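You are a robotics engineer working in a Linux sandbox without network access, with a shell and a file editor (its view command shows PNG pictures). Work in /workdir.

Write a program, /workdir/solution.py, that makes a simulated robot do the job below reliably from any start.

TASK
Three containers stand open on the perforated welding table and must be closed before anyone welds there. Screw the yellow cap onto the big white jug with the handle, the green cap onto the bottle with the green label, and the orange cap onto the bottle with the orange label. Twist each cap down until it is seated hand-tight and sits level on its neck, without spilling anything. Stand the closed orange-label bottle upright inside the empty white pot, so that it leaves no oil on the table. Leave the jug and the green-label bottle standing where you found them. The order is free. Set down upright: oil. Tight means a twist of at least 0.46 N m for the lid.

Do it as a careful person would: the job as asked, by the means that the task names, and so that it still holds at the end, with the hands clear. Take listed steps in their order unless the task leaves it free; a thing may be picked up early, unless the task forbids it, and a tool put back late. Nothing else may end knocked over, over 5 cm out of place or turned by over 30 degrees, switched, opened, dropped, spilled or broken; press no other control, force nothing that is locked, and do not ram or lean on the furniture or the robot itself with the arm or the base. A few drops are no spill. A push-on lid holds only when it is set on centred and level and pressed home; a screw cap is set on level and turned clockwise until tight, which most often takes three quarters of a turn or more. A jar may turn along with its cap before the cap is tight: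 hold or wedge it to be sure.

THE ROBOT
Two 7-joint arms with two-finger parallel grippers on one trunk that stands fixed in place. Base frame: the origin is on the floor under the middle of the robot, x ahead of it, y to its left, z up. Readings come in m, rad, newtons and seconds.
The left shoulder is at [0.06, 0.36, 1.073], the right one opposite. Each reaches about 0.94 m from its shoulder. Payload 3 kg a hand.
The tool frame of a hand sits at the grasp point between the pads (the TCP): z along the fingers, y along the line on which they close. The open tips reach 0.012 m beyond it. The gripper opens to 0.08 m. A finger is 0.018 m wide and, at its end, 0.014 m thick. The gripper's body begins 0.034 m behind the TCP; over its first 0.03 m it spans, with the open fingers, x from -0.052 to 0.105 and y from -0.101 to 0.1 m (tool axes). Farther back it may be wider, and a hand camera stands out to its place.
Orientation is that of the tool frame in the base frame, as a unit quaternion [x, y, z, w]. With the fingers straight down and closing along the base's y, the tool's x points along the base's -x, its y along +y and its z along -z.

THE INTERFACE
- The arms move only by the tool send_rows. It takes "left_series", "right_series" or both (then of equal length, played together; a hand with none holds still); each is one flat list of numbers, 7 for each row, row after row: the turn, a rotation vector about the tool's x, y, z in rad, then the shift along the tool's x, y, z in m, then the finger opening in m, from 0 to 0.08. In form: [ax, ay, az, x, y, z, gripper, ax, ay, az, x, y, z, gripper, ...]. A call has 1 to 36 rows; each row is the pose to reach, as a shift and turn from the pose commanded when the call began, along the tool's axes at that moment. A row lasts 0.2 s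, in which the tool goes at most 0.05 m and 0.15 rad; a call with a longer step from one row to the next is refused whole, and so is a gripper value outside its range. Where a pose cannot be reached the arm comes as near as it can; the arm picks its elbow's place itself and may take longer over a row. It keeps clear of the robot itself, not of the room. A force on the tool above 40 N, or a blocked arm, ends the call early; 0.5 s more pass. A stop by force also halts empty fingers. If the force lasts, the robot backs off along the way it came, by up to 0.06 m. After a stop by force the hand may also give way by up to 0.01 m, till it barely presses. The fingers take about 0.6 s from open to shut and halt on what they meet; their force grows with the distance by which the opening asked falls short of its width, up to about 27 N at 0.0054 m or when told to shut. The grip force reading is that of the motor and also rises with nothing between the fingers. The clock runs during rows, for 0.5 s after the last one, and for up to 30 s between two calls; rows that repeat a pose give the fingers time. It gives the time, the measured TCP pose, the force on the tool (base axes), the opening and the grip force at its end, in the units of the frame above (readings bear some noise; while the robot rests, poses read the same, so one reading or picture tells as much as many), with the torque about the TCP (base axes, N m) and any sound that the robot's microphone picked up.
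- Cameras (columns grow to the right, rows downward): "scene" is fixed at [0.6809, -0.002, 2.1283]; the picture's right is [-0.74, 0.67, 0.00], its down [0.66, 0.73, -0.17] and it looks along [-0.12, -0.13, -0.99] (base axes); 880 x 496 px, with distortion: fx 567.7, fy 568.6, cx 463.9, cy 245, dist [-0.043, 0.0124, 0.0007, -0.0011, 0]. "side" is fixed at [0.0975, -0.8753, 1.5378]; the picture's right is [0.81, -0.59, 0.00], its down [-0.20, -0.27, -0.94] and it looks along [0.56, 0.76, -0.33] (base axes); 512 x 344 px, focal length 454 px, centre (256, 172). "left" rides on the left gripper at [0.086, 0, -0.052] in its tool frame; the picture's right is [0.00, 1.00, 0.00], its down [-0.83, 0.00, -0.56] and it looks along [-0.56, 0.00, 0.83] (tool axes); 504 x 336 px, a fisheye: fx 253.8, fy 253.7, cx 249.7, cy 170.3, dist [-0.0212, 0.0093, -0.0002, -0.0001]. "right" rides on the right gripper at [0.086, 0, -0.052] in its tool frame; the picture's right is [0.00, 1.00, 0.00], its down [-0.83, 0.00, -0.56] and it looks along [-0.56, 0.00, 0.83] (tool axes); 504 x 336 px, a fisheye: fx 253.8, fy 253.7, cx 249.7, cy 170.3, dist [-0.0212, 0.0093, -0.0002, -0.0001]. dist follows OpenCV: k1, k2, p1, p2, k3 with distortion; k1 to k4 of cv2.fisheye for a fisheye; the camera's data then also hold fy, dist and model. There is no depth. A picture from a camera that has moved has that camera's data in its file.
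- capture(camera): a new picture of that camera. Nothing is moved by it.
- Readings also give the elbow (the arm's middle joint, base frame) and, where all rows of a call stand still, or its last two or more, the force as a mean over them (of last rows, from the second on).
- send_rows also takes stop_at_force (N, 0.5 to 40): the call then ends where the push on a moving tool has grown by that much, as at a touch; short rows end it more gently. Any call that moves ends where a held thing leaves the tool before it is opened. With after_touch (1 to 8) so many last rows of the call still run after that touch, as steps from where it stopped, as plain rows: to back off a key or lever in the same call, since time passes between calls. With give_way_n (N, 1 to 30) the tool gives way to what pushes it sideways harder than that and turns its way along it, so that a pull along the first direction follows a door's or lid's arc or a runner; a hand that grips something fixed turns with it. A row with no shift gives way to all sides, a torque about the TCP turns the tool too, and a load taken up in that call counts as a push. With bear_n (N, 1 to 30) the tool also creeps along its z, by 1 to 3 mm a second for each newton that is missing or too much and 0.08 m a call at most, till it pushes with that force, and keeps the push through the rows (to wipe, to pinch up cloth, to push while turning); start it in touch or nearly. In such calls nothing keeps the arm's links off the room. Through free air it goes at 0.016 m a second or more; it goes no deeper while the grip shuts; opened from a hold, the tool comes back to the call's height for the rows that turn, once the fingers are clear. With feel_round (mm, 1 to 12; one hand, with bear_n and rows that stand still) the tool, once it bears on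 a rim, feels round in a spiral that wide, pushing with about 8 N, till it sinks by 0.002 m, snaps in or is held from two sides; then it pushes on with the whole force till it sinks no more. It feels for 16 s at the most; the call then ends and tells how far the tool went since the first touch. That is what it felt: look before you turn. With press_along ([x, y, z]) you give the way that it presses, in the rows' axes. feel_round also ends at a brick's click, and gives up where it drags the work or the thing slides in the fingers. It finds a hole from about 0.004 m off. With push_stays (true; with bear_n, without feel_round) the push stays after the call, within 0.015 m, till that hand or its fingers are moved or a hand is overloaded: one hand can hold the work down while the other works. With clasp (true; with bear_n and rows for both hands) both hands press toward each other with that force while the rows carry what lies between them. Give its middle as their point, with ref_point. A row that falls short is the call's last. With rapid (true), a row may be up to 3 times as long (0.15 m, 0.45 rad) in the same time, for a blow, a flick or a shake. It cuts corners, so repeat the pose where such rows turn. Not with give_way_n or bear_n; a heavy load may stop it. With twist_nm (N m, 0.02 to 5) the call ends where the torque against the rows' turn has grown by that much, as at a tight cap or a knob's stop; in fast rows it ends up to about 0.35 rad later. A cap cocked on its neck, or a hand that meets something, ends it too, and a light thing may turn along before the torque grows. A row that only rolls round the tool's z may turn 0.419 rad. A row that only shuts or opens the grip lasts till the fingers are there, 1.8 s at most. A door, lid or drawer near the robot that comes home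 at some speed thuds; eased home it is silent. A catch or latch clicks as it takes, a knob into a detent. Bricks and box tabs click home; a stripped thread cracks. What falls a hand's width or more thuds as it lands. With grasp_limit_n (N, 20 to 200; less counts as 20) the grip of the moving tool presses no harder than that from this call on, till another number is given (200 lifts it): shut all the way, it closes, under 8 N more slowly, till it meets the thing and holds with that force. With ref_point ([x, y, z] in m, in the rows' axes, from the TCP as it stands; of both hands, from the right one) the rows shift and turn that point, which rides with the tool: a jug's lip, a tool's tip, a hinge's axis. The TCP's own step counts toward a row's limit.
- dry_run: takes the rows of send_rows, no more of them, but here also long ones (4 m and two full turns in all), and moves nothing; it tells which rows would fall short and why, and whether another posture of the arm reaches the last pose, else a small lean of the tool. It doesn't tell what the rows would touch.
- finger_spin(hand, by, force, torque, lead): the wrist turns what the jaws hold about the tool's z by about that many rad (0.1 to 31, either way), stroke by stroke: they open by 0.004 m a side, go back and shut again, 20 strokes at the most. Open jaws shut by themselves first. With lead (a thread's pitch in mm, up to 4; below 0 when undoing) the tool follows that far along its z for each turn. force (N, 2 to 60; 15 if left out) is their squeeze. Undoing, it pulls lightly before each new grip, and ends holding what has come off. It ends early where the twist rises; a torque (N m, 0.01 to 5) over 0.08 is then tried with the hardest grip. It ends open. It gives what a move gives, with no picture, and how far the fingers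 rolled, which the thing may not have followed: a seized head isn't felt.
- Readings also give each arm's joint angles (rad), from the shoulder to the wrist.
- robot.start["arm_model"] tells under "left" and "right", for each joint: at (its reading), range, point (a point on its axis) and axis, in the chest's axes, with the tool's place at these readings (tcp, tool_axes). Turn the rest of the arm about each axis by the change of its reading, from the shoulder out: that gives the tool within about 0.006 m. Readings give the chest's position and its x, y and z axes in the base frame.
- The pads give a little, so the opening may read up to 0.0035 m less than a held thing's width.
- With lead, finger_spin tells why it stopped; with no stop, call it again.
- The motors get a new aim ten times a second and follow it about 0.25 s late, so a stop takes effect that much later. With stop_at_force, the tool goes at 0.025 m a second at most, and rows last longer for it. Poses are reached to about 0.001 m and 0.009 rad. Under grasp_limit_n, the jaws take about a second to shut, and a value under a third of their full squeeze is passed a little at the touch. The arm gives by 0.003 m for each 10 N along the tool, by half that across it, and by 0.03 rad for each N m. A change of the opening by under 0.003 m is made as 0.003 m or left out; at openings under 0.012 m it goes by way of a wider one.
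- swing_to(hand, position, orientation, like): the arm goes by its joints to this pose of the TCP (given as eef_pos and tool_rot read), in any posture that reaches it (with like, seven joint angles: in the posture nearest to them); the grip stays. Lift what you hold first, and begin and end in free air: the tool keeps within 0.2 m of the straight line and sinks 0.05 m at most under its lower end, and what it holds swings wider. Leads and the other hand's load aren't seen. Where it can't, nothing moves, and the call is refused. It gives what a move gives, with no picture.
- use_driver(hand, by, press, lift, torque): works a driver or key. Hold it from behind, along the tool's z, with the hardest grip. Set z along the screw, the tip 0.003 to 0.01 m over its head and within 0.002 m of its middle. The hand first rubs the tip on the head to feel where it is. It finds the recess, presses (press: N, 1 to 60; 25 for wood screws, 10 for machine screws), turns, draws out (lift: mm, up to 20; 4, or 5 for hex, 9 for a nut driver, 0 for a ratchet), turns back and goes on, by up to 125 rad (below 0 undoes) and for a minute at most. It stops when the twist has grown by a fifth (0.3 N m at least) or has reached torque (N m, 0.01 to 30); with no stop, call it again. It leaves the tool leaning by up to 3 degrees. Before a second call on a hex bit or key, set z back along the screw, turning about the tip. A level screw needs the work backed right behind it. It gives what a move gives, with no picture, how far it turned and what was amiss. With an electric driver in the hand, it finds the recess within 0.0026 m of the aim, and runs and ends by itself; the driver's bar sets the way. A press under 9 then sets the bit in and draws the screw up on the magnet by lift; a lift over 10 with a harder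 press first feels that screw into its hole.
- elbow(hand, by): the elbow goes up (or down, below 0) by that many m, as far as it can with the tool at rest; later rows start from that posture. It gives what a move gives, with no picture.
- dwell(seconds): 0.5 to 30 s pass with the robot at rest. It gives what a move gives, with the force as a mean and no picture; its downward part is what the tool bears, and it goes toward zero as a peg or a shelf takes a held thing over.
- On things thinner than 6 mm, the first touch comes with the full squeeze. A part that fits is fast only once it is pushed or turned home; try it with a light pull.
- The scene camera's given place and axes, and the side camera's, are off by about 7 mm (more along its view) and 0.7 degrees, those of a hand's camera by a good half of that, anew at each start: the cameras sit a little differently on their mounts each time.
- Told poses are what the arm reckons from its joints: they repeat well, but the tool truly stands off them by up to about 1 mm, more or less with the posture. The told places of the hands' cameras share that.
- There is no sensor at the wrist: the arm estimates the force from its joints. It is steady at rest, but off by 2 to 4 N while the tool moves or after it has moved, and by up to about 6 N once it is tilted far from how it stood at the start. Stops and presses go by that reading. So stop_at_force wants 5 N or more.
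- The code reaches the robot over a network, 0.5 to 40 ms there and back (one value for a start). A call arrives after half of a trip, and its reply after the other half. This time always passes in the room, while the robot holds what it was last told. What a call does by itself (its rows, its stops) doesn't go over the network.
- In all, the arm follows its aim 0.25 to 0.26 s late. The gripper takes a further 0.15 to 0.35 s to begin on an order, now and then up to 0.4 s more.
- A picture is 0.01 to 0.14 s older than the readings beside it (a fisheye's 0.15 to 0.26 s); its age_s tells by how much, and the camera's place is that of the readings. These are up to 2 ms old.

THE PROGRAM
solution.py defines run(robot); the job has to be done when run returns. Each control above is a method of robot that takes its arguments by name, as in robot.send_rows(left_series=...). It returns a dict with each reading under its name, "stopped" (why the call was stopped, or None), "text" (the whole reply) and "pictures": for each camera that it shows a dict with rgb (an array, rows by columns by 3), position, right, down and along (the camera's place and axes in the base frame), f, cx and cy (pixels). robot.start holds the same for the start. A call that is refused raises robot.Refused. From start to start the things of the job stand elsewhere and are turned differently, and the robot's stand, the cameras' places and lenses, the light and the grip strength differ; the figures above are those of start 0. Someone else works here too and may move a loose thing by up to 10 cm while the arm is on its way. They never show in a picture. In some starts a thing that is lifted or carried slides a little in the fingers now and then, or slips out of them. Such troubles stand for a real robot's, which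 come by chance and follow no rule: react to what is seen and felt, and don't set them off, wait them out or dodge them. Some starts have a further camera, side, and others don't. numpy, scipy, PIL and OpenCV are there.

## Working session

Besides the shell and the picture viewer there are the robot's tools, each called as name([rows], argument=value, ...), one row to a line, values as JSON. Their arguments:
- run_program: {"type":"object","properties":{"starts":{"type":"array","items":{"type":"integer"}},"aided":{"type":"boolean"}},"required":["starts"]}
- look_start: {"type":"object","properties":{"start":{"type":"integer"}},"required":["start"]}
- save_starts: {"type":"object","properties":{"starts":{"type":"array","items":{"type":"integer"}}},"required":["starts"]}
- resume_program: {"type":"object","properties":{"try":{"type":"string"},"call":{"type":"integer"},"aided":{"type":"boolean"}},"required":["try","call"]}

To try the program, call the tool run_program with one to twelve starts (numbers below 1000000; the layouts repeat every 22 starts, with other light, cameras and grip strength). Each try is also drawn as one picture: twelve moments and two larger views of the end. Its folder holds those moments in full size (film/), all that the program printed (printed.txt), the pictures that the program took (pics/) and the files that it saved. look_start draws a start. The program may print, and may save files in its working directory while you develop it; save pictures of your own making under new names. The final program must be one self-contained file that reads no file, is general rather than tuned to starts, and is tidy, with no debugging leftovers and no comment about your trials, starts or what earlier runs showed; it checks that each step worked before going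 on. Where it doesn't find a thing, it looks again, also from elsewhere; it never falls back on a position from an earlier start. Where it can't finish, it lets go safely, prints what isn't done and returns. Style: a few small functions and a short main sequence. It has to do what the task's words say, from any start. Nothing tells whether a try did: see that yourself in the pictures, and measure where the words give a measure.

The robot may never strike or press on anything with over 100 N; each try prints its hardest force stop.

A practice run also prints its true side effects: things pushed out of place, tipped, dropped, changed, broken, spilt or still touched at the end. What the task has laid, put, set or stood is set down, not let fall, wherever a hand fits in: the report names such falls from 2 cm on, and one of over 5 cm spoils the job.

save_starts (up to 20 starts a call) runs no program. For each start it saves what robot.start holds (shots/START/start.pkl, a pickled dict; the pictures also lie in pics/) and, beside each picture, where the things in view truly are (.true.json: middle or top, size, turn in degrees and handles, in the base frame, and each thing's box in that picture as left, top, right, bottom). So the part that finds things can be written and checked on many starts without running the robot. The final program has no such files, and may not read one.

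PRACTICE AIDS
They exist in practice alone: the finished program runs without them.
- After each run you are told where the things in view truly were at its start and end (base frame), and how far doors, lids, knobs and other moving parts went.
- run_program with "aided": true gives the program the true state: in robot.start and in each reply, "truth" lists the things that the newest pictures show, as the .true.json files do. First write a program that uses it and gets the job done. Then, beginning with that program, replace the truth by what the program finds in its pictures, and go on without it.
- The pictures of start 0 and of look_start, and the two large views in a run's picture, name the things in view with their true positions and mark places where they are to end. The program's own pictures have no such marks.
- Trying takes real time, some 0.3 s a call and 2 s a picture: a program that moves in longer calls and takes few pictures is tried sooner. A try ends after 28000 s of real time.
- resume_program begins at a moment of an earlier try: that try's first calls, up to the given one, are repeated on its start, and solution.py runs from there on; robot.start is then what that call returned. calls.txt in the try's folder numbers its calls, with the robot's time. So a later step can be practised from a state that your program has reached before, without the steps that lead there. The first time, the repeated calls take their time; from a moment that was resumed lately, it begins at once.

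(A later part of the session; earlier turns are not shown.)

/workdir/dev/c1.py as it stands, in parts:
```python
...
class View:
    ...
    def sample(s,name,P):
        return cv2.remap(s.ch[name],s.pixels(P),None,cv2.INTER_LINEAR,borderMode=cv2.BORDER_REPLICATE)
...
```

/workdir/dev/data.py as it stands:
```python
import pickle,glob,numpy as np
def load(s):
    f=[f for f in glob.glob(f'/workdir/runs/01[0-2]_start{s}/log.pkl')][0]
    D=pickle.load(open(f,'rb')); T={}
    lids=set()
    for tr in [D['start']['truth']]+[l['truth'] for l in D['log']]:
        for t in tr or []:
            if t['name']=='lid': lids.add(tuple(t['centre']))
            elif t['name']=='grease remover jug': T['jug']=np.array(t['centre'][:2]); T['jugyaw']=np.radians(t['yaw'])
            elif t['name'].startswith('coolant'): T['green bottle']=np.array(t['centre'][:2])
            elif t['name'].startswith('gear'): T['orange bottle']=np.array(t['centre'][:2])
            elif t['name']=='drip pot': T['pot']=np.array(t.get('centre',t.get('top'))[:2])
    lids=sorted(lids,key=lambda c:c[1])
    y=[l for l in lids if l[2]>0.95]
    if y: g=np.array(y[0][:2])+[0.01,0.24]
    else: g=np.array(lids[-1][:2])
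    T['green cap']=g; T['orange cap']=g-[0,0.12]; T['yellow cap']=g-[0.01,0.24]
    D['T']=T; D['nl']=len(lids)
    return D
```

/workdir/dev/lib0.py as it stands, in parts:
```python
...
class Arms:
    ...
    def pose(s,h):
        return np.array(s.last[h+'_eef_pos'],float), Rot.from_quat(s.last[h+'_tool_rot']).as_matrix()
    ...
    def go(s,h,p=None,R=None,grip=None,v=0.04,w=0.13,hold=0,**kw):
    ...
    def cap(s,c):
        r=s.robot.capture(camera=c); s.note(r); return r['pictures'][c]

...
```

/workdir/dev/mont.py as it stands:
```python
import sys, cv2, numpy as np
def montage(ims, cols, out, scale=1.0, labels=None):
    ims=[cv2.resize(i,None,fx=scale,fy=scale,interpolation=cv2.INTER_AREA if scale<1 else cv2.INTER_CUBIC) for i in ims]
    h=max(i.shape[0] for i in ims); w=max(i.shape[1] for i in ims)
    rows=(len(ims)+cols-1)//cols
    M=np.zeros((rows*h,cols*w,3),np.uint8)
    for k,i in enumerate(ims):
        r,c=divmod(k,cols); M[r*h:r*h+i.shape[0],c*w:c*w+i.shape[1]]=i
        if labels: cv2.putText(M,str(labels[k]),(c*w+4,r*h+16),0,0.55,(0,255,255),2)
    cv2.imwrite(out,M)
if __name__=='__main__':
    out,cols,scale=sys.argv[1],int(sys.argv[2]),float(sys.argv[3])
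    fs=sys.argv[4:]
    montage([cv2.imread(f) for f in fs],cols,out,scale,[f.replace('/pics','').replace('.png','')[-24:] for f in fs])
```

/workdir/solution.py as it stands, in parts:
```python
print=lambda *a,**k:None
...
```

View /workdir/dev/m1.png

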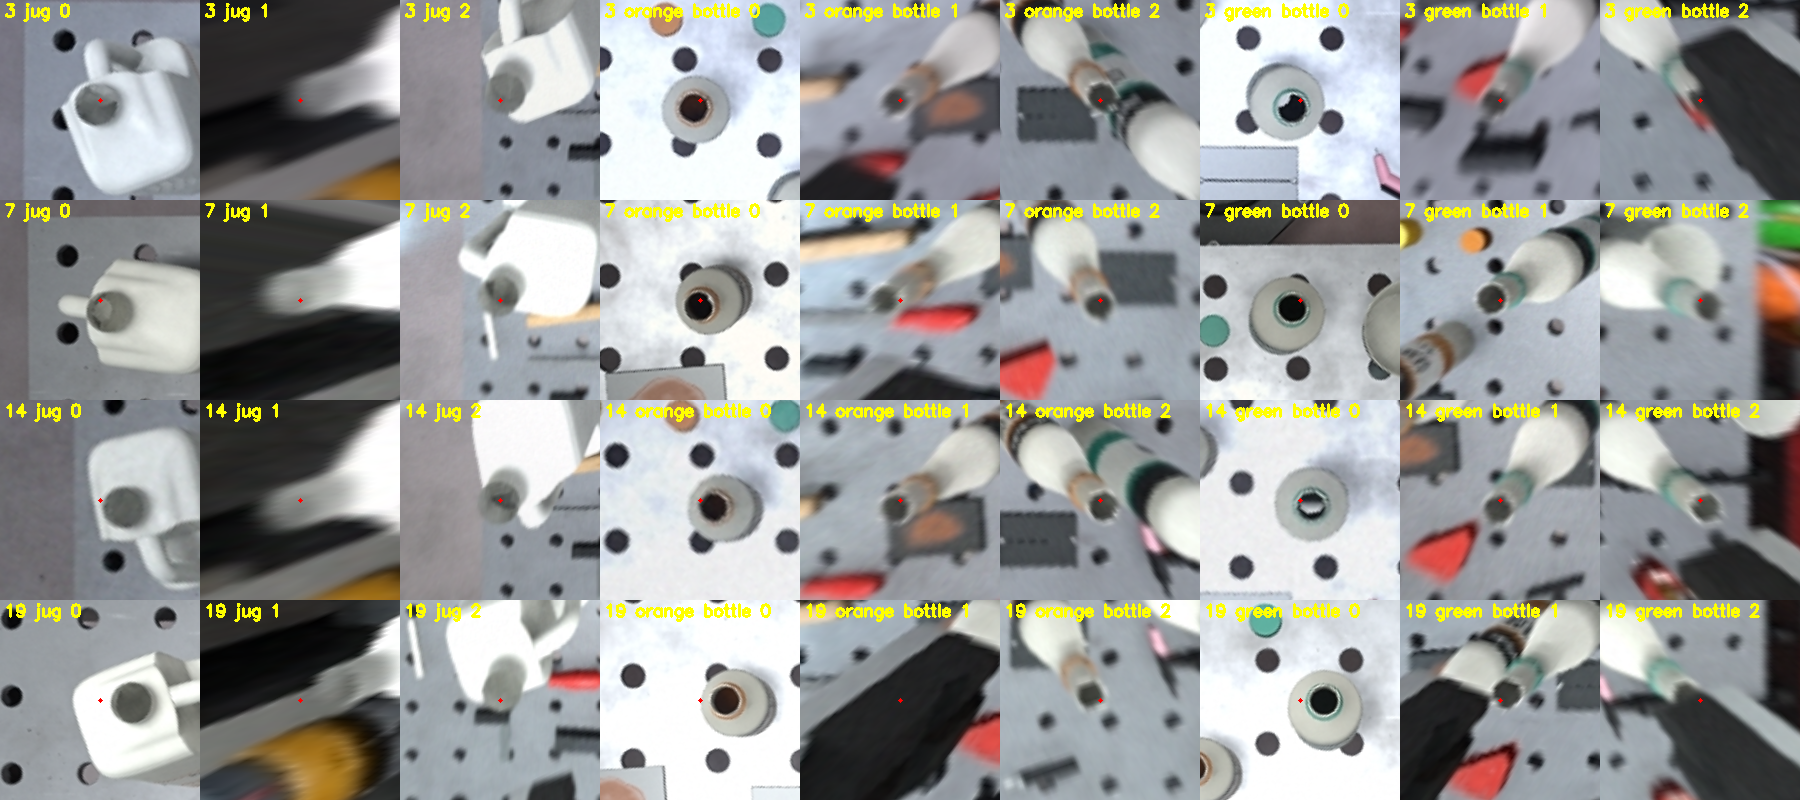

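```bash
cd /workdir/dev; cat > v5.py <<'E'
import data,sys,cv2,numpy as np
from c1 import *
from mont import montage
ims=[];lab=[]
for s in range(22):
    D=data.load(s);T=D['T']
    v=View(D['log'][0]['pic']); v.ch['rgb']=v.pic['rgb'][:,:,::-1].copy()
    x,y=np.meshgrid(np.arange(1.15,0.3,-.004),np.arange(.6,-.75,-.004),indexing='ij')
    im=v.sample('rgb',np.dstack([x,y,0*x+.94])); ims.append(im); lab.append(s)
montage(ims,5,'m1.png',1.1,lab)
D=data.load(0)
print([ (t['name'],t.get('centre'),t.get('size')) for t in D['log'][0]['truth']])
print(D['start']['arm_model']['left']['range'],D['start']['arm_model']['right']['range'])
print(D['log'][1]['read']); print(D['log'][2]['read'])
E
python3 v5.py
```

```text
[('grease remover jug', [0.629, -0.417, 1.074], [0.17, 0.118, 0.268]), ('coolant concentrate bottle', [0.649, -0.023, 1.039], [0.08, 0.08, 0.198]), ('gear oil bottle', [0.766, -0.036, 1.029], [0.072, 0.072, 0.178]), ('drip pot', None, [0.072, 0.072])]
[[-2.86234, 2.86234], [-1.72788, 1.72788], [-2.86234, 2.86234], [0.10472, 3.03687], [-2.86234, 2.86234], [-0.57596, 3.12414], [-3.64774, 2.07694]] [[-2.86234, 2.86234], [-1.72788, 1.72788], [-2.86234, 2.86234], [0.10472, 3.03687], [-2.86234, 2.86234], [-0.57596, 3.12414], [-3.64774, 2.07694]]
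{'left_eef_pos': [0.36, 0.3298, 1.3993], 'left_tool_rot': [0.173, 0.983, -0.01, 0.058], 'left_contact_force': [-0.2, -0.4, 0.8], 'left_wrist_torque': [0.13, 0.0, 0.03], 'left_gripper_width': 0.0799, 'left_grasp_force': 0.0, 'left_joint angles': [0.489, -0.698, -0.197, 1.847, -0.129, 1.864, -0.063], 'left_elbow': [-0.057, 0.4399, 1.367], "left joints allow a turn about the tool's z of": [5.061, -4.014]}
{'right_eef_pos': [0.3606, -0.3302, 1.3992], 'right_tool_rot': [-0.178, 0.982, 0.011, 0.06], 'right_contact_force': [0.0, 1.4, -1.3], 'right_wrist_torque': [-0.26, 0.17, 0.24], 'right_gripper_width': 0.0799, 'right_grasp_force': 0.1, 'right_joint angles': [0.175, -0.677, -0.051, 1.854, -0.003, 1.845, -0.227], 'right_elbow': [-0.071, -0.3869, 1.3709], "right joints allow a turn about the tool's z of": [4.014, -5.061]}
```

View /workdir/dev/m1.png

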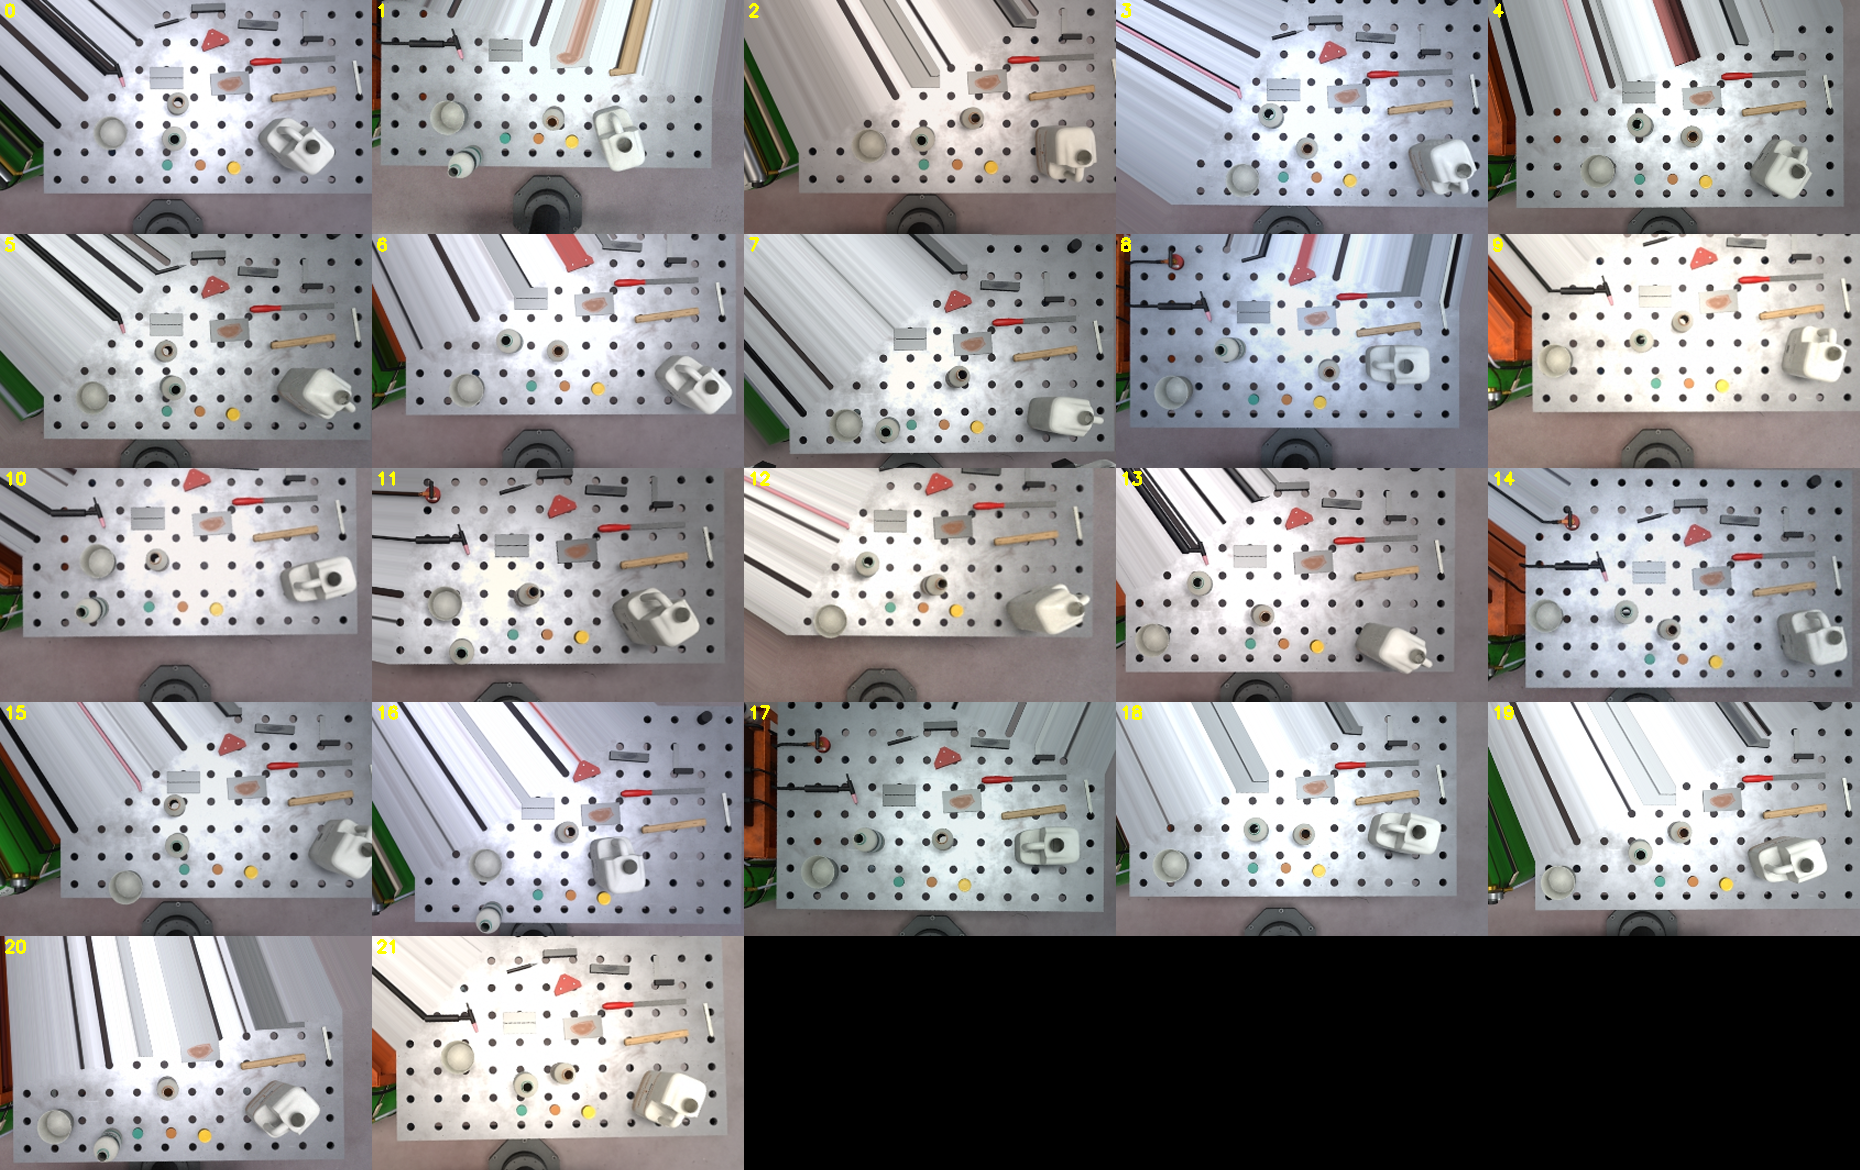

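```bash
cd /workdir/dev; python3 - <<'E'
import data,numpy as np
np.set_printoptions(precision=4,suppress=True)
D=data.load(3)
for h in('left','right'):
    m=D['start']['arm_model'][h]
    print(np.array(m['at']));print(np.hstack([m['point'],m['axis']]));print(m['tcp'],m['tool_axes'])
print([k for k in D['start']])
for s in range(0,22,3):
    st=data.load(s)['start']; print(st['left_eef_pos'],st['right_eef_pos'],st['left_tool_rot'],st['chest position'])
E
grep -h "bear_n" e*.py | head
```

```text
[ 0.6067 -0.1538  0.1131  1.4645  0.0192  1.8309  0.7238]
[[ 0.06    0.36    0.      0.      0.     -1.    ]
 [ 0.06    0.36    0.      0.5701  0.8216  0.    ]
 [ 0.0202  0.3876  0.3123  0.1259 -0.0874 -0.9882]
 [ 0.0815  0.3338  0.3248  0.6581  0.7527  0.0173]
 [ 0.343   0.101   0.5029 -0.7248  0.6396 -0.2561]
 [ 0.343   0.101   0.5029  0.6619  0.7496 -0.0013]
 [ 0.4088  0.0428  0.3958  0.0016  0.0003  1.    ]]
[0.4086, 0.0427, 0.2958] [[-1.0, -0.0004, 0.0016], [-0.0004, 1.0, -0.0003], [-0.0016, -0.0003, -1.0]]
[ 0.1044 -0.4294  0.0892  1.5839  0.0414  1.9864  0.2   ]
[[ 0.06   -0.36    0.      0.      0.      1.    ]
 [ 0.06   -0.36    0.     -0.1042  0.9946  0.    ]
 [-0.0708 -0.3737  0.2873 -0.4141 -0.0434  0.9092]
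 [ 0.0027 -0.3586  0.3215 -0.1843  0.9822 -0.0371]
 [ 0.3138 -0.2915  0.5516  0.8967  0.1835  0.4027]
 [ 0.3138 -0.2915  0.5516 -0.2008  0.9796  0.0007]
 [ 0.3999 -0.2738  0.4445 -0.0013  0.0005 -1.    ]]
[0.3998, -0.2738, 0.3445] [[-1.0, -0.0022, 0.0013], [-0.0022, 1.0, 0.0005], [-0.0013, 0.0005, -1.0]]
['stopped', 'text', 'time_s', 'left_eef_pos', 'left_tool_rot', 'left_contact_force', 'left_wrist_torque', 'left_gripper_width', 'left_grasp_force', 'left_joint angles', 'left_elbow', 'right_eef_pos', 'right_tool_rot', 'right_contact_force', 'right_wrist_torque', 'right_gripper_width', 'right_grasp_force', 'right_joint angles', 'right_elbow', 'chest position', 'chest axes', 'truth', 'arm_model']
[0.4054, 0.0639, 1.369] [0.3972, -0.2788, 1.403] [0.001, 1.0, 0.0, 0.0] [0.0001, 0.0001, 1.0729]
[0.4085, 0.0427, 1.3688] [0.3998, -0.2737, 1.4175] [0.0, 1.0, 0.0, -0.001] [0.0, -0.0001, 1.0731]
[0.3314, 0.052, 1.4382] [0.3937, -0.2835, 1.411] [0.001, 1.0, 0.0, 0.0] [0.0001, 0.0, 1.0732]
[0.3936, 0.1152, 1.4172] [0.463, -0.3092, 1.4219] [0.001, 1.0, 0.0, 0.0] [0.0002, -0.0001, 1.0729]
[0.3141, 0.1187, 1.477] [0.4377, -0.2094, 1.3921] [0.0, 1.0, -0.001, -0.001] [0.0, -0.0002, 1.0732]
[0.3279, 0.0714, 1.4605] [0.4091, -0.2616, 1.4135] [0.0, 1.0, 0.0, 0.0] [-0.0001, -0.0, 1.0731]
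[0.3111, 0.1265, 1.4666] [0.4273, -0.2305, 1.4105] [0.0, 1.0, 0.0, 0.0] [0.0, -0.0001, 1.0729]
[0.3889, 0.131, 1.4124] [0.4287, -0.2268, 1.3978] [0.0, 1.0, 0.0, 0.0] [-0.0, -0.0, 1.073]
    r=A.go(h,hold=4,bear_n=10); print(r['text']); show(A,'bear')
        r=A.go(h,p,R@Rot.from_rotvec([0,0,0.35]).as_matrix(),w=0.07,bear_n=10)
        A.go(h,hold=4,bear_n=bear,push_stays=True)
        r=A.go(h,p,R@Rot.from_rotvec([0,0,0.4]).as_matrix(),w=0.03,bear_n=bear,twist_nm=tw)
        r=A.go(h,p,R@Rot.from_rotvec([0,0,t]).as_matrix(),w=0.1 if t>1 else 0.02,bear_n=8,twist_nm=tw)
```

```bash
cd /workdir/dev; cat > p1.py <<'E'
"""Screws the caps onto the jug and the two bottles, and stands the oil bottle in the pot."""
from dataclasses import dataclass
from itertools import product

import cv2
import numpy as np
from scipy.optimize import least_squares
from scipy.spatial import Delaunay
from scipy.spatial.transform import Rotation

TABLE = 0.94          # height of the table top
TRAVEL = 1.29         # height at which the hands cross the table
HOVER = 0.06          # a hand pauses and looks this far above its goal
MARGIN = 0.006        # least planned gap between the robot and a thing
STROKE = 2.4          # turn of the wrist between two grips on a cap
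REST = [0, -0.7, 0, 1.85, 0, 1.85, 0]
UP = np.array([0, 0, 1.0, 0, 0])


class Setback(Exception):
    """A step did not go as it should."""


@dataclass(eq=False)
class Thing:
    """Something round that stands upright. Heights count from its base."""
    name: str
    colour: str
    shape: tuple              # (radius, top) of the cylinders that enclose it
    rim: tuple                # radius, lower and upper height of the edge that the cameras measure
    grip: float = None        # height at which the fingers take it from above
    waist: float = None       # height at which a second hand holds it from the side
    cap: 'Thing' = None
    place: np.ndarray = None  # middle of its base


def job_things():
    small = dict(shape=((0.019, 0.016),), rim=(0.019, 0, 0.016), grip=0.0155)
    yellow = Thing('yellow cap', 'yellow', ((0.024, 0.022),), (0.024, 0, 0.022), 0.019)
    jug = Thing('jug', None, ((0.098, 0.228), (0.05, 0.245), (0.024, 0.268)), (0.021, 0.262, 0.262),
                0.26, cap=yellow)
    oil = Thing('orange-label bottle', 'orange', ((0.036, 0.125), (0.029, 0.145), (0.02, 0.178)),
                (0.015, 0.178, 0.178), 0.174, 0.113, Thing('orange cap', 'orange', **small))
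    coolant = Thing('green-label bottle', 'green', ((0.04, 0.145), (0.032, 0.165), (0.02, 0.198)),
                    (0.015, 0.198, 0.198), 0.194, 0.128, Thing('green cap', 'green', **small))
    pot = Thing('pot', None, ((0.058, 0.07),), (0.056, 0.07, 0.07))
    return jug, oil, coolant, pot


# ---------------------------------------------------------------- arms
# A pose is (x, y, z, yaw, pitch): the jaws close horizontally, and the fingers point down,
# tilted by pitch toward the heading yaw.

def attitude(pose):
    return Rotation.from_euler('ZY', np.stack([pose[..., 3], np.pi - pose[..., 4]], -1))


def box(*spans):
    """Points that fill a box."""
    return list(product(*(np.linspace(a, b, int((b - a) / 0.03) + 2) for a, b in spans)))


FINGERS = np.array(box((-0.009, 0.009), (-0.045, 0.045), (-0.01, 0.012))
                   + box((-0.011, 0.011), (-0.06, 0.06), (-0.034, -0.012)))
PALM = np.array(box((-0.028, 0.028), (-0.104, 0.104), (-0.12, -0.036))
                + box((-0.052, 0.112), (-0.016, 0.016), (-0.082, -0.05)))
LINK_RADII = np.array([0.07] * 4 + [0.065] * 7 + [0.06] * 3 + [0.05] * 4)


class Arm:
    def __init__(self, robot, side):
        self.robot, self.side, self.reading = robot, side, robot.start
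        self.sign = 1 if side == 'left' else -1
        self.model = {key: np.array(value) for key, value in robot.start['arm_model'][side].items()}
        for key in 'point', 'tcp':
            self.model[key] += robot.start['chest position']
        self.home = np.array([0.36, 0.33 * self.sign, 1.4, -0.35 * self.sign, 0.12])
        self.aim = np.array([*self.read('eef_pos'), 0, 0])
        self.opening = 0.08

    def read(self, name):
        return np.array(self.reading[f'{self.side}_{name}'])

    def forward(self, q):
        """Tool position and axes, joint points and joint axes for a batch of postures."""
        model, turn, shift, points, axes = self.model, np.eye(3)[None], np.zeros((len(q), 3)), [], []
        for angle, point, axis in zip((q - model['at']).T, model['point'], model['axis']):
            points.append(turn @ point + shift)
            turn = turn @ Rotation.from_rotvec(angle[:, None] * axis).as_matrix()
            axes.append(turn @ axis)
            shift = points[-1] - turn @ point
        return turn @ model['tcp'] + shift, turn @ model['tool_axes'].T, np.stack(points, 1), np.stack(axes, 1)

    def solve(self, poses, q):
        """The postures near q that reach the poses, well within the joints' ranges, and their misses."""
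        low, high = self.model['range'].T + [[0.15, 0.15, 0.15, 0.65, 0.15, 0.15, 0.15], [-0.15] * 7]
        for _ in range(4):
            tcp, tool, points, axes = self.forward(q)
            twist = (attitude(poses) * Rotation.from_matrix(tool).inv()).as_rotvec()
            miss = np.hstack([poses[:, :3] - tcp, 0.3 * twist])
            rates = np.concatenate([np.cross(axes, tcp[:, None] - points), 0.3 * axes], 2)
            step = rates @ np.linalg.solve(rates.transpose(0, 2, 1) @ rates + 1e-4 * np.eye(6), miss[..., None])
            q = np.clip(q + np.clip(step[..., 0], -0.5, 0.5), low, high)
        return q, np.linalg.norm(miss, axis=1)

    def body(self, q):
        """Points of the fingers and of the palm, and the middles of spheres along the links."""
        tcp, tool, points, axes = self.forward(q)
        shoulder, elbow, wrist, across = points[:, 1], points[:, 3], points[:, 5], axes[:, 5]
        links = ([shoulder + t * (elbow - shoulder) for t in np.linspace(0, 1, 4)]
                 + [elbow + t * (wrist - elbow) for t in np.linspace(0.1, 0.85, 7)]
                 + [wrist + t * across for t in (-0.06, 0, 0.06)]
                 + [tcp - t * tool[..., 2] for t in (0.15, 0.18, 0.21, 0.24)])
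        fingers, palm = (tcp[:, None] + part @ tool.transpose(0, 2, 1) for part in (FINGERS, PALM))
        return fingers, palm, np.stack(links, 1)

    def within_reach(self, poses):
        """The poses, drawn toward the shoulder as far as the arm's length demands."""
        wrist = poses[:, :3] - 0.207 * attitude(poses).as_matrix()[..., 2] - self.model['point'][0]
        span = np.linalg.norm(wrist[:, :2], axis=1, keepdims=True)
        excess = np.maximum(span - 0.08 - np.sqrt(0.7 ** 2 - wrist[:, 2:] ** 2), 0)
        return poses - np.pad(wrist[:, :2] * excess / span, ((0, 0), (0, 3)))

    def approach(self, poses, hover=HOVER):
        """The waypoints down to the poses: at travelling height, hovering, there."""
        above = poses + hover * UP
        gate = above + np.maximum(TRAVEL - above[:, 2:3], 0) * UP
        return [self.within_reach(gate), self.within_reach(above), poses]


# ---------------------------------------------------------------- planning

def gap(points, things, radii=0):
    """Least distance from each set of points to the things."""
    least = np.ones(points.shape[:-1])
    for thing in things:
        x, y, z = np.moveaxis(points - thing.place, -1, 0)
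        for radius, top in thing.shape:
            beside, above = np.maximum(np.sqrt(x * x + y * y) - radius, 0), np.maximum(z - top, 0)
            least = np.minimum(least, np.sqrt(beside * beside + above * above))
    return (least - radii).min(-1)


@dataclass
class Plan:
    arm: Arm
    path: np.ndarray
    posture: np.ndarray
    merit: float


def best_plan(arm, waypoints, things, cost=0, beside=None):
    """Of several ways from home, the one with the most room for its cost; None if none is free."""
    paths = np.stack([np.tile(arm.home, (len(waypoints[0]), 1)), *waypoints], 1)
    q = np.tile(arm.solve(arm.home[None], np.array([REST], float))[0], (len(paths), 1))
    room, cost = np.full(len(paths), 0.03), cost + np.zeros(len(paths))
    for leg, t in product(range(len(waypoints)), np.linspace(0, 1, 6)[1:]):
        q, miss = arm.solve(paths[:, leg] * (1 - t) + paths[:, leg + 1] * t, q)
        fingers, palm, links = arm.body(q)
        room = np.min([room, gap(np.hstack([fingers, palm]), things), palm[..., 2].min(1) - TABLE,
                       gap(links, things, LINK_RADII), (links[..., 2] - LINK_RADII).min(1) - TABLE], 0)
        if beside:
            apart = np.linalg.norm(links[:, :, None] - beside.arm.body(beside.posture[None])[2], axis=-1)
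            room = np.minimum(room, (apart - LINK_RADII - LINK_RADII[:, None]).min((1, 2)) - 0.02)
        free = (miss < 0.001) & (room > MARGIN)
        paths, q, room, cost = paths[free], q[free], room[free], cost[free]
        if not free.any():
            return None
    merit = room - cost - 0.002 * np.square(q - REST).sum(1)
    best = merit.argmax()
    return Plan(arm, paths[best, 1:], q[best], merit[best])


def best_of(plans):
    return max(filter(None, plans), key=lambda plan: plan.merit, default=None)


def poses_at(point, yaws, pitches):
    return np.array([[*point, yaw, pitch] for yaw, pitch in product(np.radians(yaws), np.radians(pitches))])


def route(thing, start, goal, lift, things):
    """Places through which a thing passes the others, as low and as straight as may be."""
    turn = np.linspace(0, 2 * np.pi, 12)
    base = thing.shape[0][0] * np.stack([np.cos(turn), np.sin(turn), 0 * turn], 1)
    sideways = np.cross(goal - start, [0, 0, 1]) / np.linalg.norm((goal - start)[:2])
    for extra, swerve in product((0, 0.07, 0.14) if lift > 0.01 else (0,), (0, 0.05, -0.05, 0.1, -0.1, 0.15, -0.15)):
        places = np.array([start, (start + goal) / 2 + swerve * sideways, goal])
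        places[:, 2] = max(start[2], goal[2]) + lift + extra
        way = np.vstack([np.linspace(places[0], places[1], 20), np.linspace(places[1], places[2], 20)])
        if gap(way[:, None] + base, things).min() > 0.012:
            return places
    return None


def plan_carry(arms, thing, start, goal, lift, things, receiver=None):
    """Plans to take a thing from above, shift it without turning it, and let go."""
    places = route(thing, start, goal, lift, things)
    if places is None:
        return None
    take = poses_at(start + [0, 0, thing.grip], range(-180, 181, 20), (-24, -12, 0, 12, 24, 36))
    shifted = [take + [*(place - start), 0, 0] for place in (*places, goal)]
    return best_of(best_plan(arm, [*arm.approach(take), *map(arm.within_reach, shifted[:2]), *shifted[2:3],
                                   *arm.approach(shifted[3])[::-1]],
                             things, 0.04 * np.abs(take[:, 4])) for arm in arms)


def plan_hold(arm, bottle, place, things):
    """Plans to hold a bottle from the side, the camera under the hand or, lower down, over it."""
    poses = np.vstack([poses_at(place + [0, 0, bottle.waist], range(-135, 136, 15), [80]),
                       poses_at(place + [0, 0, bottle.rim[2] - 0.098], range(-315, 316, 15), [-87])])
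    poses[:, :2] -= 0.007 * attitude(poses).as_matrix()[:, :2, 2]
    return best_plan(arm, arm.approach(poses, bottle.rim[2] + 0.05 - (poses[:, 2:3] - TABLE)), things)


def plan_twist(arm, vessel, place, things, beside=None):
    """Plans to take the cap on a vessel from straight above and turn it by a stroke."""
    poses = poses_at(place + [0, 0, vessel.shape[-1][1] + 0.005], range(-90, 181, 15), [0])
    return best_plan(arm, [*arm.approach(poses), poses - [0, 0, 0, STROKE, 0]], things, beside=beside)


def plan_closing(arms, vessel, place, things):
    """The plans of the hand that turns the cap and, for a bottle, of the hand that holds it."""
    pairs = []
    for turner, holder in arms, arms[::-1]:
        twist, hold = plan_twist(turner, vessel, place, things), None
        if twist and vessel.waist:
            hold = plan_hold(holder, vessel, place, things)
            twist = hold and plan_twist(turner, vessel, place, things, hold)
        if twist:
            pairs.append((twist, hold))
    return max(pairs, key=lambda pair: sum(plan.merit for plan in pair if plan), default=None)


def work_spot(arms, vessel, things, floor):
    """The nearest place at which a vessel can be closed; floor tells where the table is known to be bare."""
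    if plan_closing(arms, vessel, vessel.place, things):
        return vessel.place
    for far, angle in product(np.arange(0.03, 0.22, 0.03), np.radians(range(0, 360, 20))):
        spot = vessel.place + [far * np.cos(angle), far * np.sin(angle), 0]
        if (floor.find_simplex(spot[:2]) >= 0 and gap(spot[None], things, vessel.shape[0][0]) > 0.03
                and plan_closing(arms, vessel, spot, things)
                and plan_carry(arms, vessel, vessel.place, spot, 0.008, things)):
            return spot
    raise Setback(f'there is no place within reach to close the {vessel.name}')
E
cat > tp.py <<'E'
import sys,time,data,numpy as np
from p1 import *
class R: pass
def setup(s,jit=None):
    D=data.load(s); T=D['T']; r=R(); r.start=D['start']
    arms=[Arm(r,'left'),Arm(r,'right')]
    jug,oil,cool,pot=job_things()
    for t,k in ((jug,'jug'),(oil,'orange bottle'),(cool,'green bottle'),(pot,'pot'),(jug.cap,'yellow cap'),(oil.cap,'orange cap'),(cool.cap,'green cap')): t.place=np.array([*T[k],TABLE])
    return arms,jug,oil,cool,pot
def d(p,i=2): return 'NONE' if not p else f'{p.arm.side[0]}{np.degrees(p.path[i,3]):.0f}/{np.degrees(p.path[i,4]):.0f}({p.merit*1000:.0f})'
def sim(arms,jug,oil,cool,pot):
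    things=[jug,oil,cool,pot,jug.cap,oil.cap,cool.cap]; floor=Delaunay([t.place[:2] for t in things]); out=''
    for v in (jug,oil,cool):
        oth=lambda *ex:[t for t in things if t not in ex]
        home=v.place.copy()
        try: spot=work_spot(arms,v,oth(v),floor)
        except Setback: out+=' | NOSPOT'; continue
        out+=' |'
        if spot is not v.place: out+=f' mv{np.round((spot-home)[:2]*100).astype(int)} '+d(plan_carry(arms,v,home,spot,0.008,oth(v)))
        v.place=spot; goal=spot+[0,0,v.shape[-1][1]-0.01]
        # cap
        out+=' c:'+d(plan_carry(arms,v.cap,v.cap.place,goal,HOVER,oth(v.cap),v)); v.cap.place=goal; things.remove(v.cap)
        tw,ho=plan_closing(arms,v,spot,oth(v)); out+=' t:'+d(tw)+(' h:'+d(ho) if ho else '')
        if v is oil: out+=' pot:'+d(plan_carry(arms,v,spot,pot.place+[0,0,.004],0.085,oth(v))); v.place=pot.place.copy()
        else: v.place=home
    return out
if __name__=='__main__':
  for s in map(int,sys.argv[1:]):
    t0=time.time(); o=sim(*setup(s)); print(f'{s:2d}',o,f'{time.time()-t0:.0f}s',flush=True)
E
(OMP_NUM_THREADS=1 python3 tp.py 0 1 2 3 4 5 6 7 8 9 10 > o1.txt 2>&1 & OMP_NUM_THREADS=1 python3 tp.py 11 12 13 14 15 16 17 18 19 20 21 > o2.txt 2>&1; wait); cat o1.txt o2.txt
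```

```text
 0  | c:NONE t:r120/0(28) | mv[-11 -10] r20/12(3) c:NONE t:r150/0(17) h:l-150/-87(15) pot:l-40/12(8) | c:NONE t:r150/0(25) h:l-150/-87(18) 3s
 1  | c:NONE t:r135/0(26) | c:NONE t:r135/0(0) h:l-195/-87(2) pot:l-60/24(8) | c:NONE t:l90/0(27) h:r-75/-87(18) 2s
 2  | c:NONE t:r105/0(27) | c:NONE t:r135/0(25) h:l-180/-87(1) pot:r40/12(17) | c:NONE t:r150/0(26) h:l-150/-87(18) 2s
 3  | c:NONE t:r120/0(28) | c:NONE t:r150/0(27) h:l-150/-87(17) pot:l-20/0(29) | c:NONE t:l75/0(21) h:r-90/-87(18) 2s
 4  | c:NONE t:r120/0(29) | c:NONE t:r150/0(26) h:l-165/-87(15) pot:l-20/12(21) | c:NONE t:l75/0(22) h:r-90/-87(19) 2s
 5  | c:NONE t:r120/0(28) | c:NONE t:l60/0(11) h:r105/80(-10) pot:l-20/0(29) | c:NONE t:r165/0(26) h:l-135/-87(19) 2s
 6  | c:NONE t:r105/0(27) | c:NONE t:r150/0(24) h:l-165/-87(15) pot:l-20/24(11) | mv[-2  2] l-20/12(18) c:NONE t:l75/0(22) h:r-90/-87(17) 3s
 7  | c:NONE t:r120/0(29) | c:NONE t:r150/0(27) h:l-165/-87(15) pot:r60/0(25) | c:NONE t:l75/0(28) h:r-45/-87(23) 2s
 8  | c:NONE t:r120/0(26) | c:NONE t:r60/0(11) h:l105/-87(14) pot:l-40/12(19) | c:NONE t:l75/0(23) h:r-90/-87(15) 2s
 9  | c:NONE t:r90/0(24) | mv[-6  0] r20/12(11) c:NONE t:r135/0(18) h:l-165/-87(14) pot:l-40/24(8) | mv[-2  3] l-20/12(18) c:NONE t:l75/0(21) h:r-90/-87(17) 4s
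10  | c:NONE t:r105/0(22) | mv[-7  6] l-40/24(9) c:NONE t:l75/0(21) h:r-90/-87(17) pot:l-20/12(15) | c:NONE t:l90/0(27) h:r180/-87(13) 4s
11  | c:NONE t:r135/0(28) | c:NONE t:l75/0(23) h:r-120/-87(13) pot:l0/0(28) | c:NONE t:l105/0(28) h:r-75/-87(15) 2s
12  | c:NONE t:r105/0(26) | c:NONE t:r150/0(24) h:l-165/-87(14) pot:l-20/24(11) | mv[-3  1] l-20/12(18) c:NONE t:l75/0(21) h:r-105/-87(14) 2s
13  | c:NONE t:r135/0(29) | c:NONE t:r165/0(25) h:l-135/-87(20) pot:l0/0(29) | c:NONE t:l90/0(25) h:r-90/-87(7) 2s
14  | c:NONE t:r120/0(28) | c:NONE t:r165/0(27) h:l-150/-87(19) pot:l0/0(29) | c:NONE t:l75/0(25) h:r-75/-87(20) 3s
15  | c:NONE t:r90/0(25) | mv[-14 -12] r40/12(3) c:NONE t:r150/0(17) h:l-150/-87(14) pot:r60/0(25) | c:NONE t:r150/0(25) h:l-150/-87(18) 3s
16  | c:NONE t:r150/0(28) | mv[-3  5] l-100/12(15) c:NONE t:l30/0(8) h:r165/-87(9) pot:l-60/0(28) | c:NONE t:l90/0(16) h:r165/-87(18) 3s
17  | c:NONE t:r120/0(27) | c:NONE t:r150/0(26) h:l-150/-87(16) pot:l0/12(21) | c:NONE t:l75/0(26) h:r-75/-87(18) 2s
18  | c:NONE t:r120/0(26) | c:NONE t:r150/0(25) h:l-150/-87(16) pot:l0/0(29) | c:NONE t:l75/0(24) h:r-75/-87(18) 2s
19  | c:NONE t:r120/0(28) | c:NONE t:r150/0(25) h:l-150/-87(14) pot:l-20/12(20) | c:NONE t:l60/0(24) h:r-60/-87(21) 3s
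20  | c:NONE t:r135/0(29) | c:NONE t:r165/0(26) h:l-135/-87(19) pot:l0/0(30) | c:NONE t:l90/0(28) h:r-45/-87(21) 3s
21  | c:NONE t:r120/0(28) | c:NONE t:r150/0(19) h:l-150/-87(16) pot:l-40/12(17) | c:NONE t:l60/0(23) h:r-75/-87(20) 2s
```

```bash
cd /workdir/dev; python3 - <<'E'
s=open('p1.py').read()
s=s.replace('''        self.aim = np.array([*self.read('eef_pos'), 0, 0])
        self.opening = 0.08

    def read(self, name):
        return np.array(self.reading[f'{self.side}_{name}'])
''','''        self.pose = np.zeros(5)
        self.opening = 0.08
        self.trail = []           # the poses passed since home, to go back by
        self.taken_at = None      # the pose in which the thing in the fingers was taken
        self.note(robot.start, 0)

    def read(self, name):
        return np.array(self.reading[f'{self.side}_{name}'])

    def note(self, reading, near):
        """Keeps a reading and the pose that it tells, with the yaw counted near a given one."""
        self.reading = reading
        _, across, along = Rotation.from_quat(self.read('tool_rot')).as_matrix().T
        yaw = near + (np.arctan2(-across[0], across[1]) - near + np.pi) % (2 * np.pi) - np.pi
        pitch = np.arctan2(along @ [np.cos(yaw), np.sin(yaw), 0], -along[2])
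        self.pose = np.array([*self.read('eef_pos'), yaw, pitch])

    def send(self, rows, near, **options):
        series = np.c_[rows, np.full(len(rows), self.opening)].ravel().tolist()
        self.note(self.robot.send_rows(**{f'{self.side}_series': series}, **options), near)
        return self.reading['stopped']

    def glide(self, goal, pace=0.04, **options):
        """Goes straight to a pose; tells why it stopped, if it did."""
        way = goal - self.pose
        count = int(max(np.linalg.norm(way[:3]) / pace, np.linalg.norm(way[3:]) / 0.13)) + 1
        for poses in np.array_split(np.linspace(self.pose, goal, count + 1)[1:], count // 20 + 1):
            back = Rotation.from_quat(self.read('tool_rot')).inv()
            rows = np.c_[(back * attitude(poses)).as_rotvec(), back.apply(poses[:, :3] - self.pose[:3])]
            if self.send(rows, poses[-1, 3], **options):
                return self.reading['stopped']
        return None

    def move(self, *poses, **options):
        """Goes through poses in free air."""
        for pose in poses:
            stop = self.glide(pose, **options)
            if stop or np.linalg.norm((pose - self.pose)[:3]) > 0.008:
                raise Setback(f'the {self.side} arm did not get through: {stop}')
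            self.trail.append(pose)

    def lower(self, pose):
        """Lowers what the hand holds till it bears; tells how far above the pose that was."""
        self.glide(pose - 0.006 * UP, pace=0.003, stop_at_force=6)
        return self.pose[2] - pose[2]

    def grip(self, opening):
        """Opens or shuts the fingers; tells how far apart they end."""
        self.opening = min(opening, 0.08)
        self.send(np.zeros((1, 6)), self.pose[3])
        return self.read('gripper_width')

    def take(self, width):
        """Shuts the fingers on something that wide."""
        opening = self.opening
        if abs(self.grip(0) - width) > 0.005:
            self.grip(opening)
            raise Setback(f'the {self.side} hand did not get a proper grip')

    def go_home(self):
        self.opening = 0.08
        self.move(self.home)
        if abs(self.read('joint angles')[2]) > 0.3:
            self.note(self.robot.swing_to(hand=self.side, position=self.home[:3].tolist(), like=REST,
                                          orientation=attitude(self.home).as_quat().tolist()), self.home[3])
        self.trail = []
''')
s=s.replace('''    shifted = [take + [*(place - start), 0, 0] for place in (*places, goal)]
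    return best_of(best_plan(arm, [*arm.approach(take), *map(arm.within_reach, shifted[:2]), *shifted[2:3],
                                   *arm.approach(shifted[3])[::-1]],
                             things, 0.04 * np.abs(take[:, 4])) for arm in arms)''','''    up, via, over, put = (take + [*(place - start), 0, 0] for place in (*places, goal))
    return best_of(best_plan(arm, [*arm.approach(take), arm.within_reach(up), arm.within_reach(via), over,
                                   *arm.approach(put + 0.02 * UP, 0.04)[::-1]],
                             things, 0.04 * np.abs(take[:, 4])) for arm in arms)''')
s=s.replace(", things, receiver=None):",", things):")
a=s.index('def plan_hold'); b=s.index('def plan_twist')
s=s[:a]+'''def plan_hold(arm, bottle, place, things):
    """Plans to come down round a bottle with level fingers, the camera over the hand."""
    poses = poses_at(place + [0, 0, bottle.waist], range(-315, 316, 15), [-90])
    poses[:, :3] -= 0.007 * attitude(poses).as_matrix()[..., 2]
    return best_plan(arm, arm.approach(poses, 0.17), things)


'''+s[b:]
s=s.replace("0.174, 0.113,","0.174, 0.078,").replace("0.194, 0.128,","0.194, 0.098,")
open('p1.py','w').write(s)
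t=open('tp.py').read().replace("oth(v.cap),v)","oth(v.cap))")
open('tp.py','w').write(t)
E
(OMP_NUM_THREADS=1 python3 tp.py 0 1 2 3 4 5 6 7 8 9 10 > o1.txt 2>&1 & OMP_NUM_THREADS=1 python3 tp.py 11 12 13 14 15 16 17 18 19 20 21 > o2.txt 2>&1; wait); cat o1.txt o2.txt
```

```text
 0  | c:r-20/0(15) t:r120/0(28) | mv[-11 -10] r140/-12(3) c:r20/0(9) t:r150/0(17) h:l-165/-90(10) pot:l-40/12(8) | c:r20/0(7) t:r150/0(25) h:l-150/-90(18) 3s
 1  | c:NONE t:r135/0(26) | c:r-20/12(-2) t:r135/0(0) h:l-195/-90(3) pot:l-60/24(8) | c:l-80/-24(-11) t:l90/0(27) h:r-75/-90(18) 2s
 2  | c:r-20/0(15) t:r105/0(27) | c:r20/0(10) t:r135/0(25) h:l-180/-90(1) pot:r40/12(17) | c:r40/0(4) t:r150/0(26) h:l-150/-90(17) 2s
 3  | c:r-20/0(16) t:r120/0(28) | c:r40/0(10) t:r150/0(27) h:l-150/-90(13) pot:l-20/0(29) | c:r40/12(-5) t:l75/0(21) h:r-90/-90(18) 3s
 4  | c:r0/0(16) t:r120/0(29) | c:r20/0(10) t:r150/0(26) h:l-165/-90(11) pot:l-20/12(21) | c:l-60/0(9) t:l75/0(22) h:r-90/-90(19) 2s
 5  | c:r-20/0(16) t:r120/0(28) | mv[-2 -3] r40/0(26) c:r40/12(-0) t:l60/0(11) h:r-75/-90(11) pot:l-40/0(29) | c:l-40/12(-1) t:l60/0(24) h:r-60/-90(22) 4s
 6  | c:r-20/0(15) t:r105/0(27) | c:r20/0(10) t:r150/0(24) h:l-165/-90(10) pot:l-20/24(11) | mv[-2  2] l-20/12(18) c:l-40/12(-0) t:l75/0(22) h:r-90/-90(17) 3s
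 7  | c:r-20/0(16) t:r120/0(29) | c:r20/0(11) t:r150/0(27) h:l-165/-90(11) pot:r60/0(25) | c:r60/24(-9) t:l75/0(28) h:r-45/-90(22) 3s
 8  | c:r0/0(14) t:r120/0(26) | c:r20/0(10) t:r60/0(11) h:l90/-90(11) pot:l-40/12(19) | c:l-20/0(10) t:l75/0(23) h:r-90/-90(15) 2s
 9  | c:r-20/12(4) t:r90/0(24) | mv[-6  0] r20/12(16) c:r20/12(-0) t:r135/0(18) h:l-165/-90(9) pot:l-40/24(8) | mv[-2  3] l-20/12(18) c:l-40/12(-0) t:l75/0(21) h:r-90/-90(17) 4s
10  | c:r0/12(3) t:r105/0(22) | mv[-7  6] l-40/24(9) c:l-40/12(-1) t:l75/0(21) h:r-105/-90(12) pot:l-20/12(18) | c:l-20/0(11) t:l90/0(27) h:r-105/-90(13) 4s
11  | c:r-20/12(5) t:r135/0(28) | c:l-20/0(9) t:r165/0(21) h:l-135/-90(14) pot:l0/0(28) | c:l-20/0(8) t:l105/0(28) h:r-90/-90(14) 2s
12  | c:r0/0(14) t:r105/0(26) | c:r20/12(-5) t:r150/0(24) h:l-165/-90(10) pot:l-20/24(11) | mv[-3  1] l-20/12(18) c:l-20/12(-0) t:l75/0(21) h:r-105/-90(13) 2s
13  | c:r60/-12(5) t:r135/0(29) | c:r40/0(9) t:r165/0(25) h:l-135/-90(16) pot:l0/0(29) | mv[-3  0] l0/0(27) c:l-20/0(10) t:l90/0(26) h:r-90/-90(13) 3s
14  | c:r-20/0(16) t:r120/0(28) | c:r40/0(11) t:r165/0(27) h:l-150/-90(14) pot:l0/0(29) | c:l-40/0(10) t:l75/0(25) h:r-75/-90(20) 3s
15  | c:r-20/0(14) t:r90/0(25) | mv[-14 -12] r40/12(3) c:r60/0(8) t:r150/0(17) h:l-165/-90(8) pot:r60/0(25) | c:r40/12(-0) t:r150/0(25) h:l-150/-90(18) 3s
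16  | c:NONE t:r150/0(28) | mv[-3  5] l-100/12(15) c:l-40/0(9) t:l30/0(8) h:r165/-90(-1) pot:l-60/0(28) | c:r60/0(9) t:l90/0(18) h:r165/-90(18) 3s
17  | c:r0/0(15) t:r120/0(27) | c:r20/0(9) t:r150/0(26) h:l-165/-90(11) pot:l0/12(21) | c:l-20/0(10) t:l75/0(26) h:r-75/-90(18) 2s
18  | c:r0/0(14) t:r120/0(26) | c:r20/0(9) t:r150/0(25) h:l-165/-90(12) pot:l0/0(29) | c:l-20/0(9) t:l75/0(24) h:r-75/-90(18) 2s
19  | c:r-20/0(16) t:r120/0(28) | c:r20/0(10) t:r150/0(25) h:l-150/-90(2) pot:l-20/12(20) | c:r40/0(9) t:l60/0(24) h:r-75/-90(21) 2s
20  | c:r0/0(16) t:r135/0(29) | c:r40/0(9) t:r165/0(26) h:l-150/-90(14) pot:l0/0(30) | c:r140/0(1) t:l90/0(28) h:r-45/-90(21) 3s
21  | c:r0/0(16) t:r120/0(28) | c:r20/0(9) t:r150/0(19) h:l-150/-90(7) pot:l-40/12(17) | c:l-40/0(7) t:l60/0(23) h:r-75/-90(20) 2s
```

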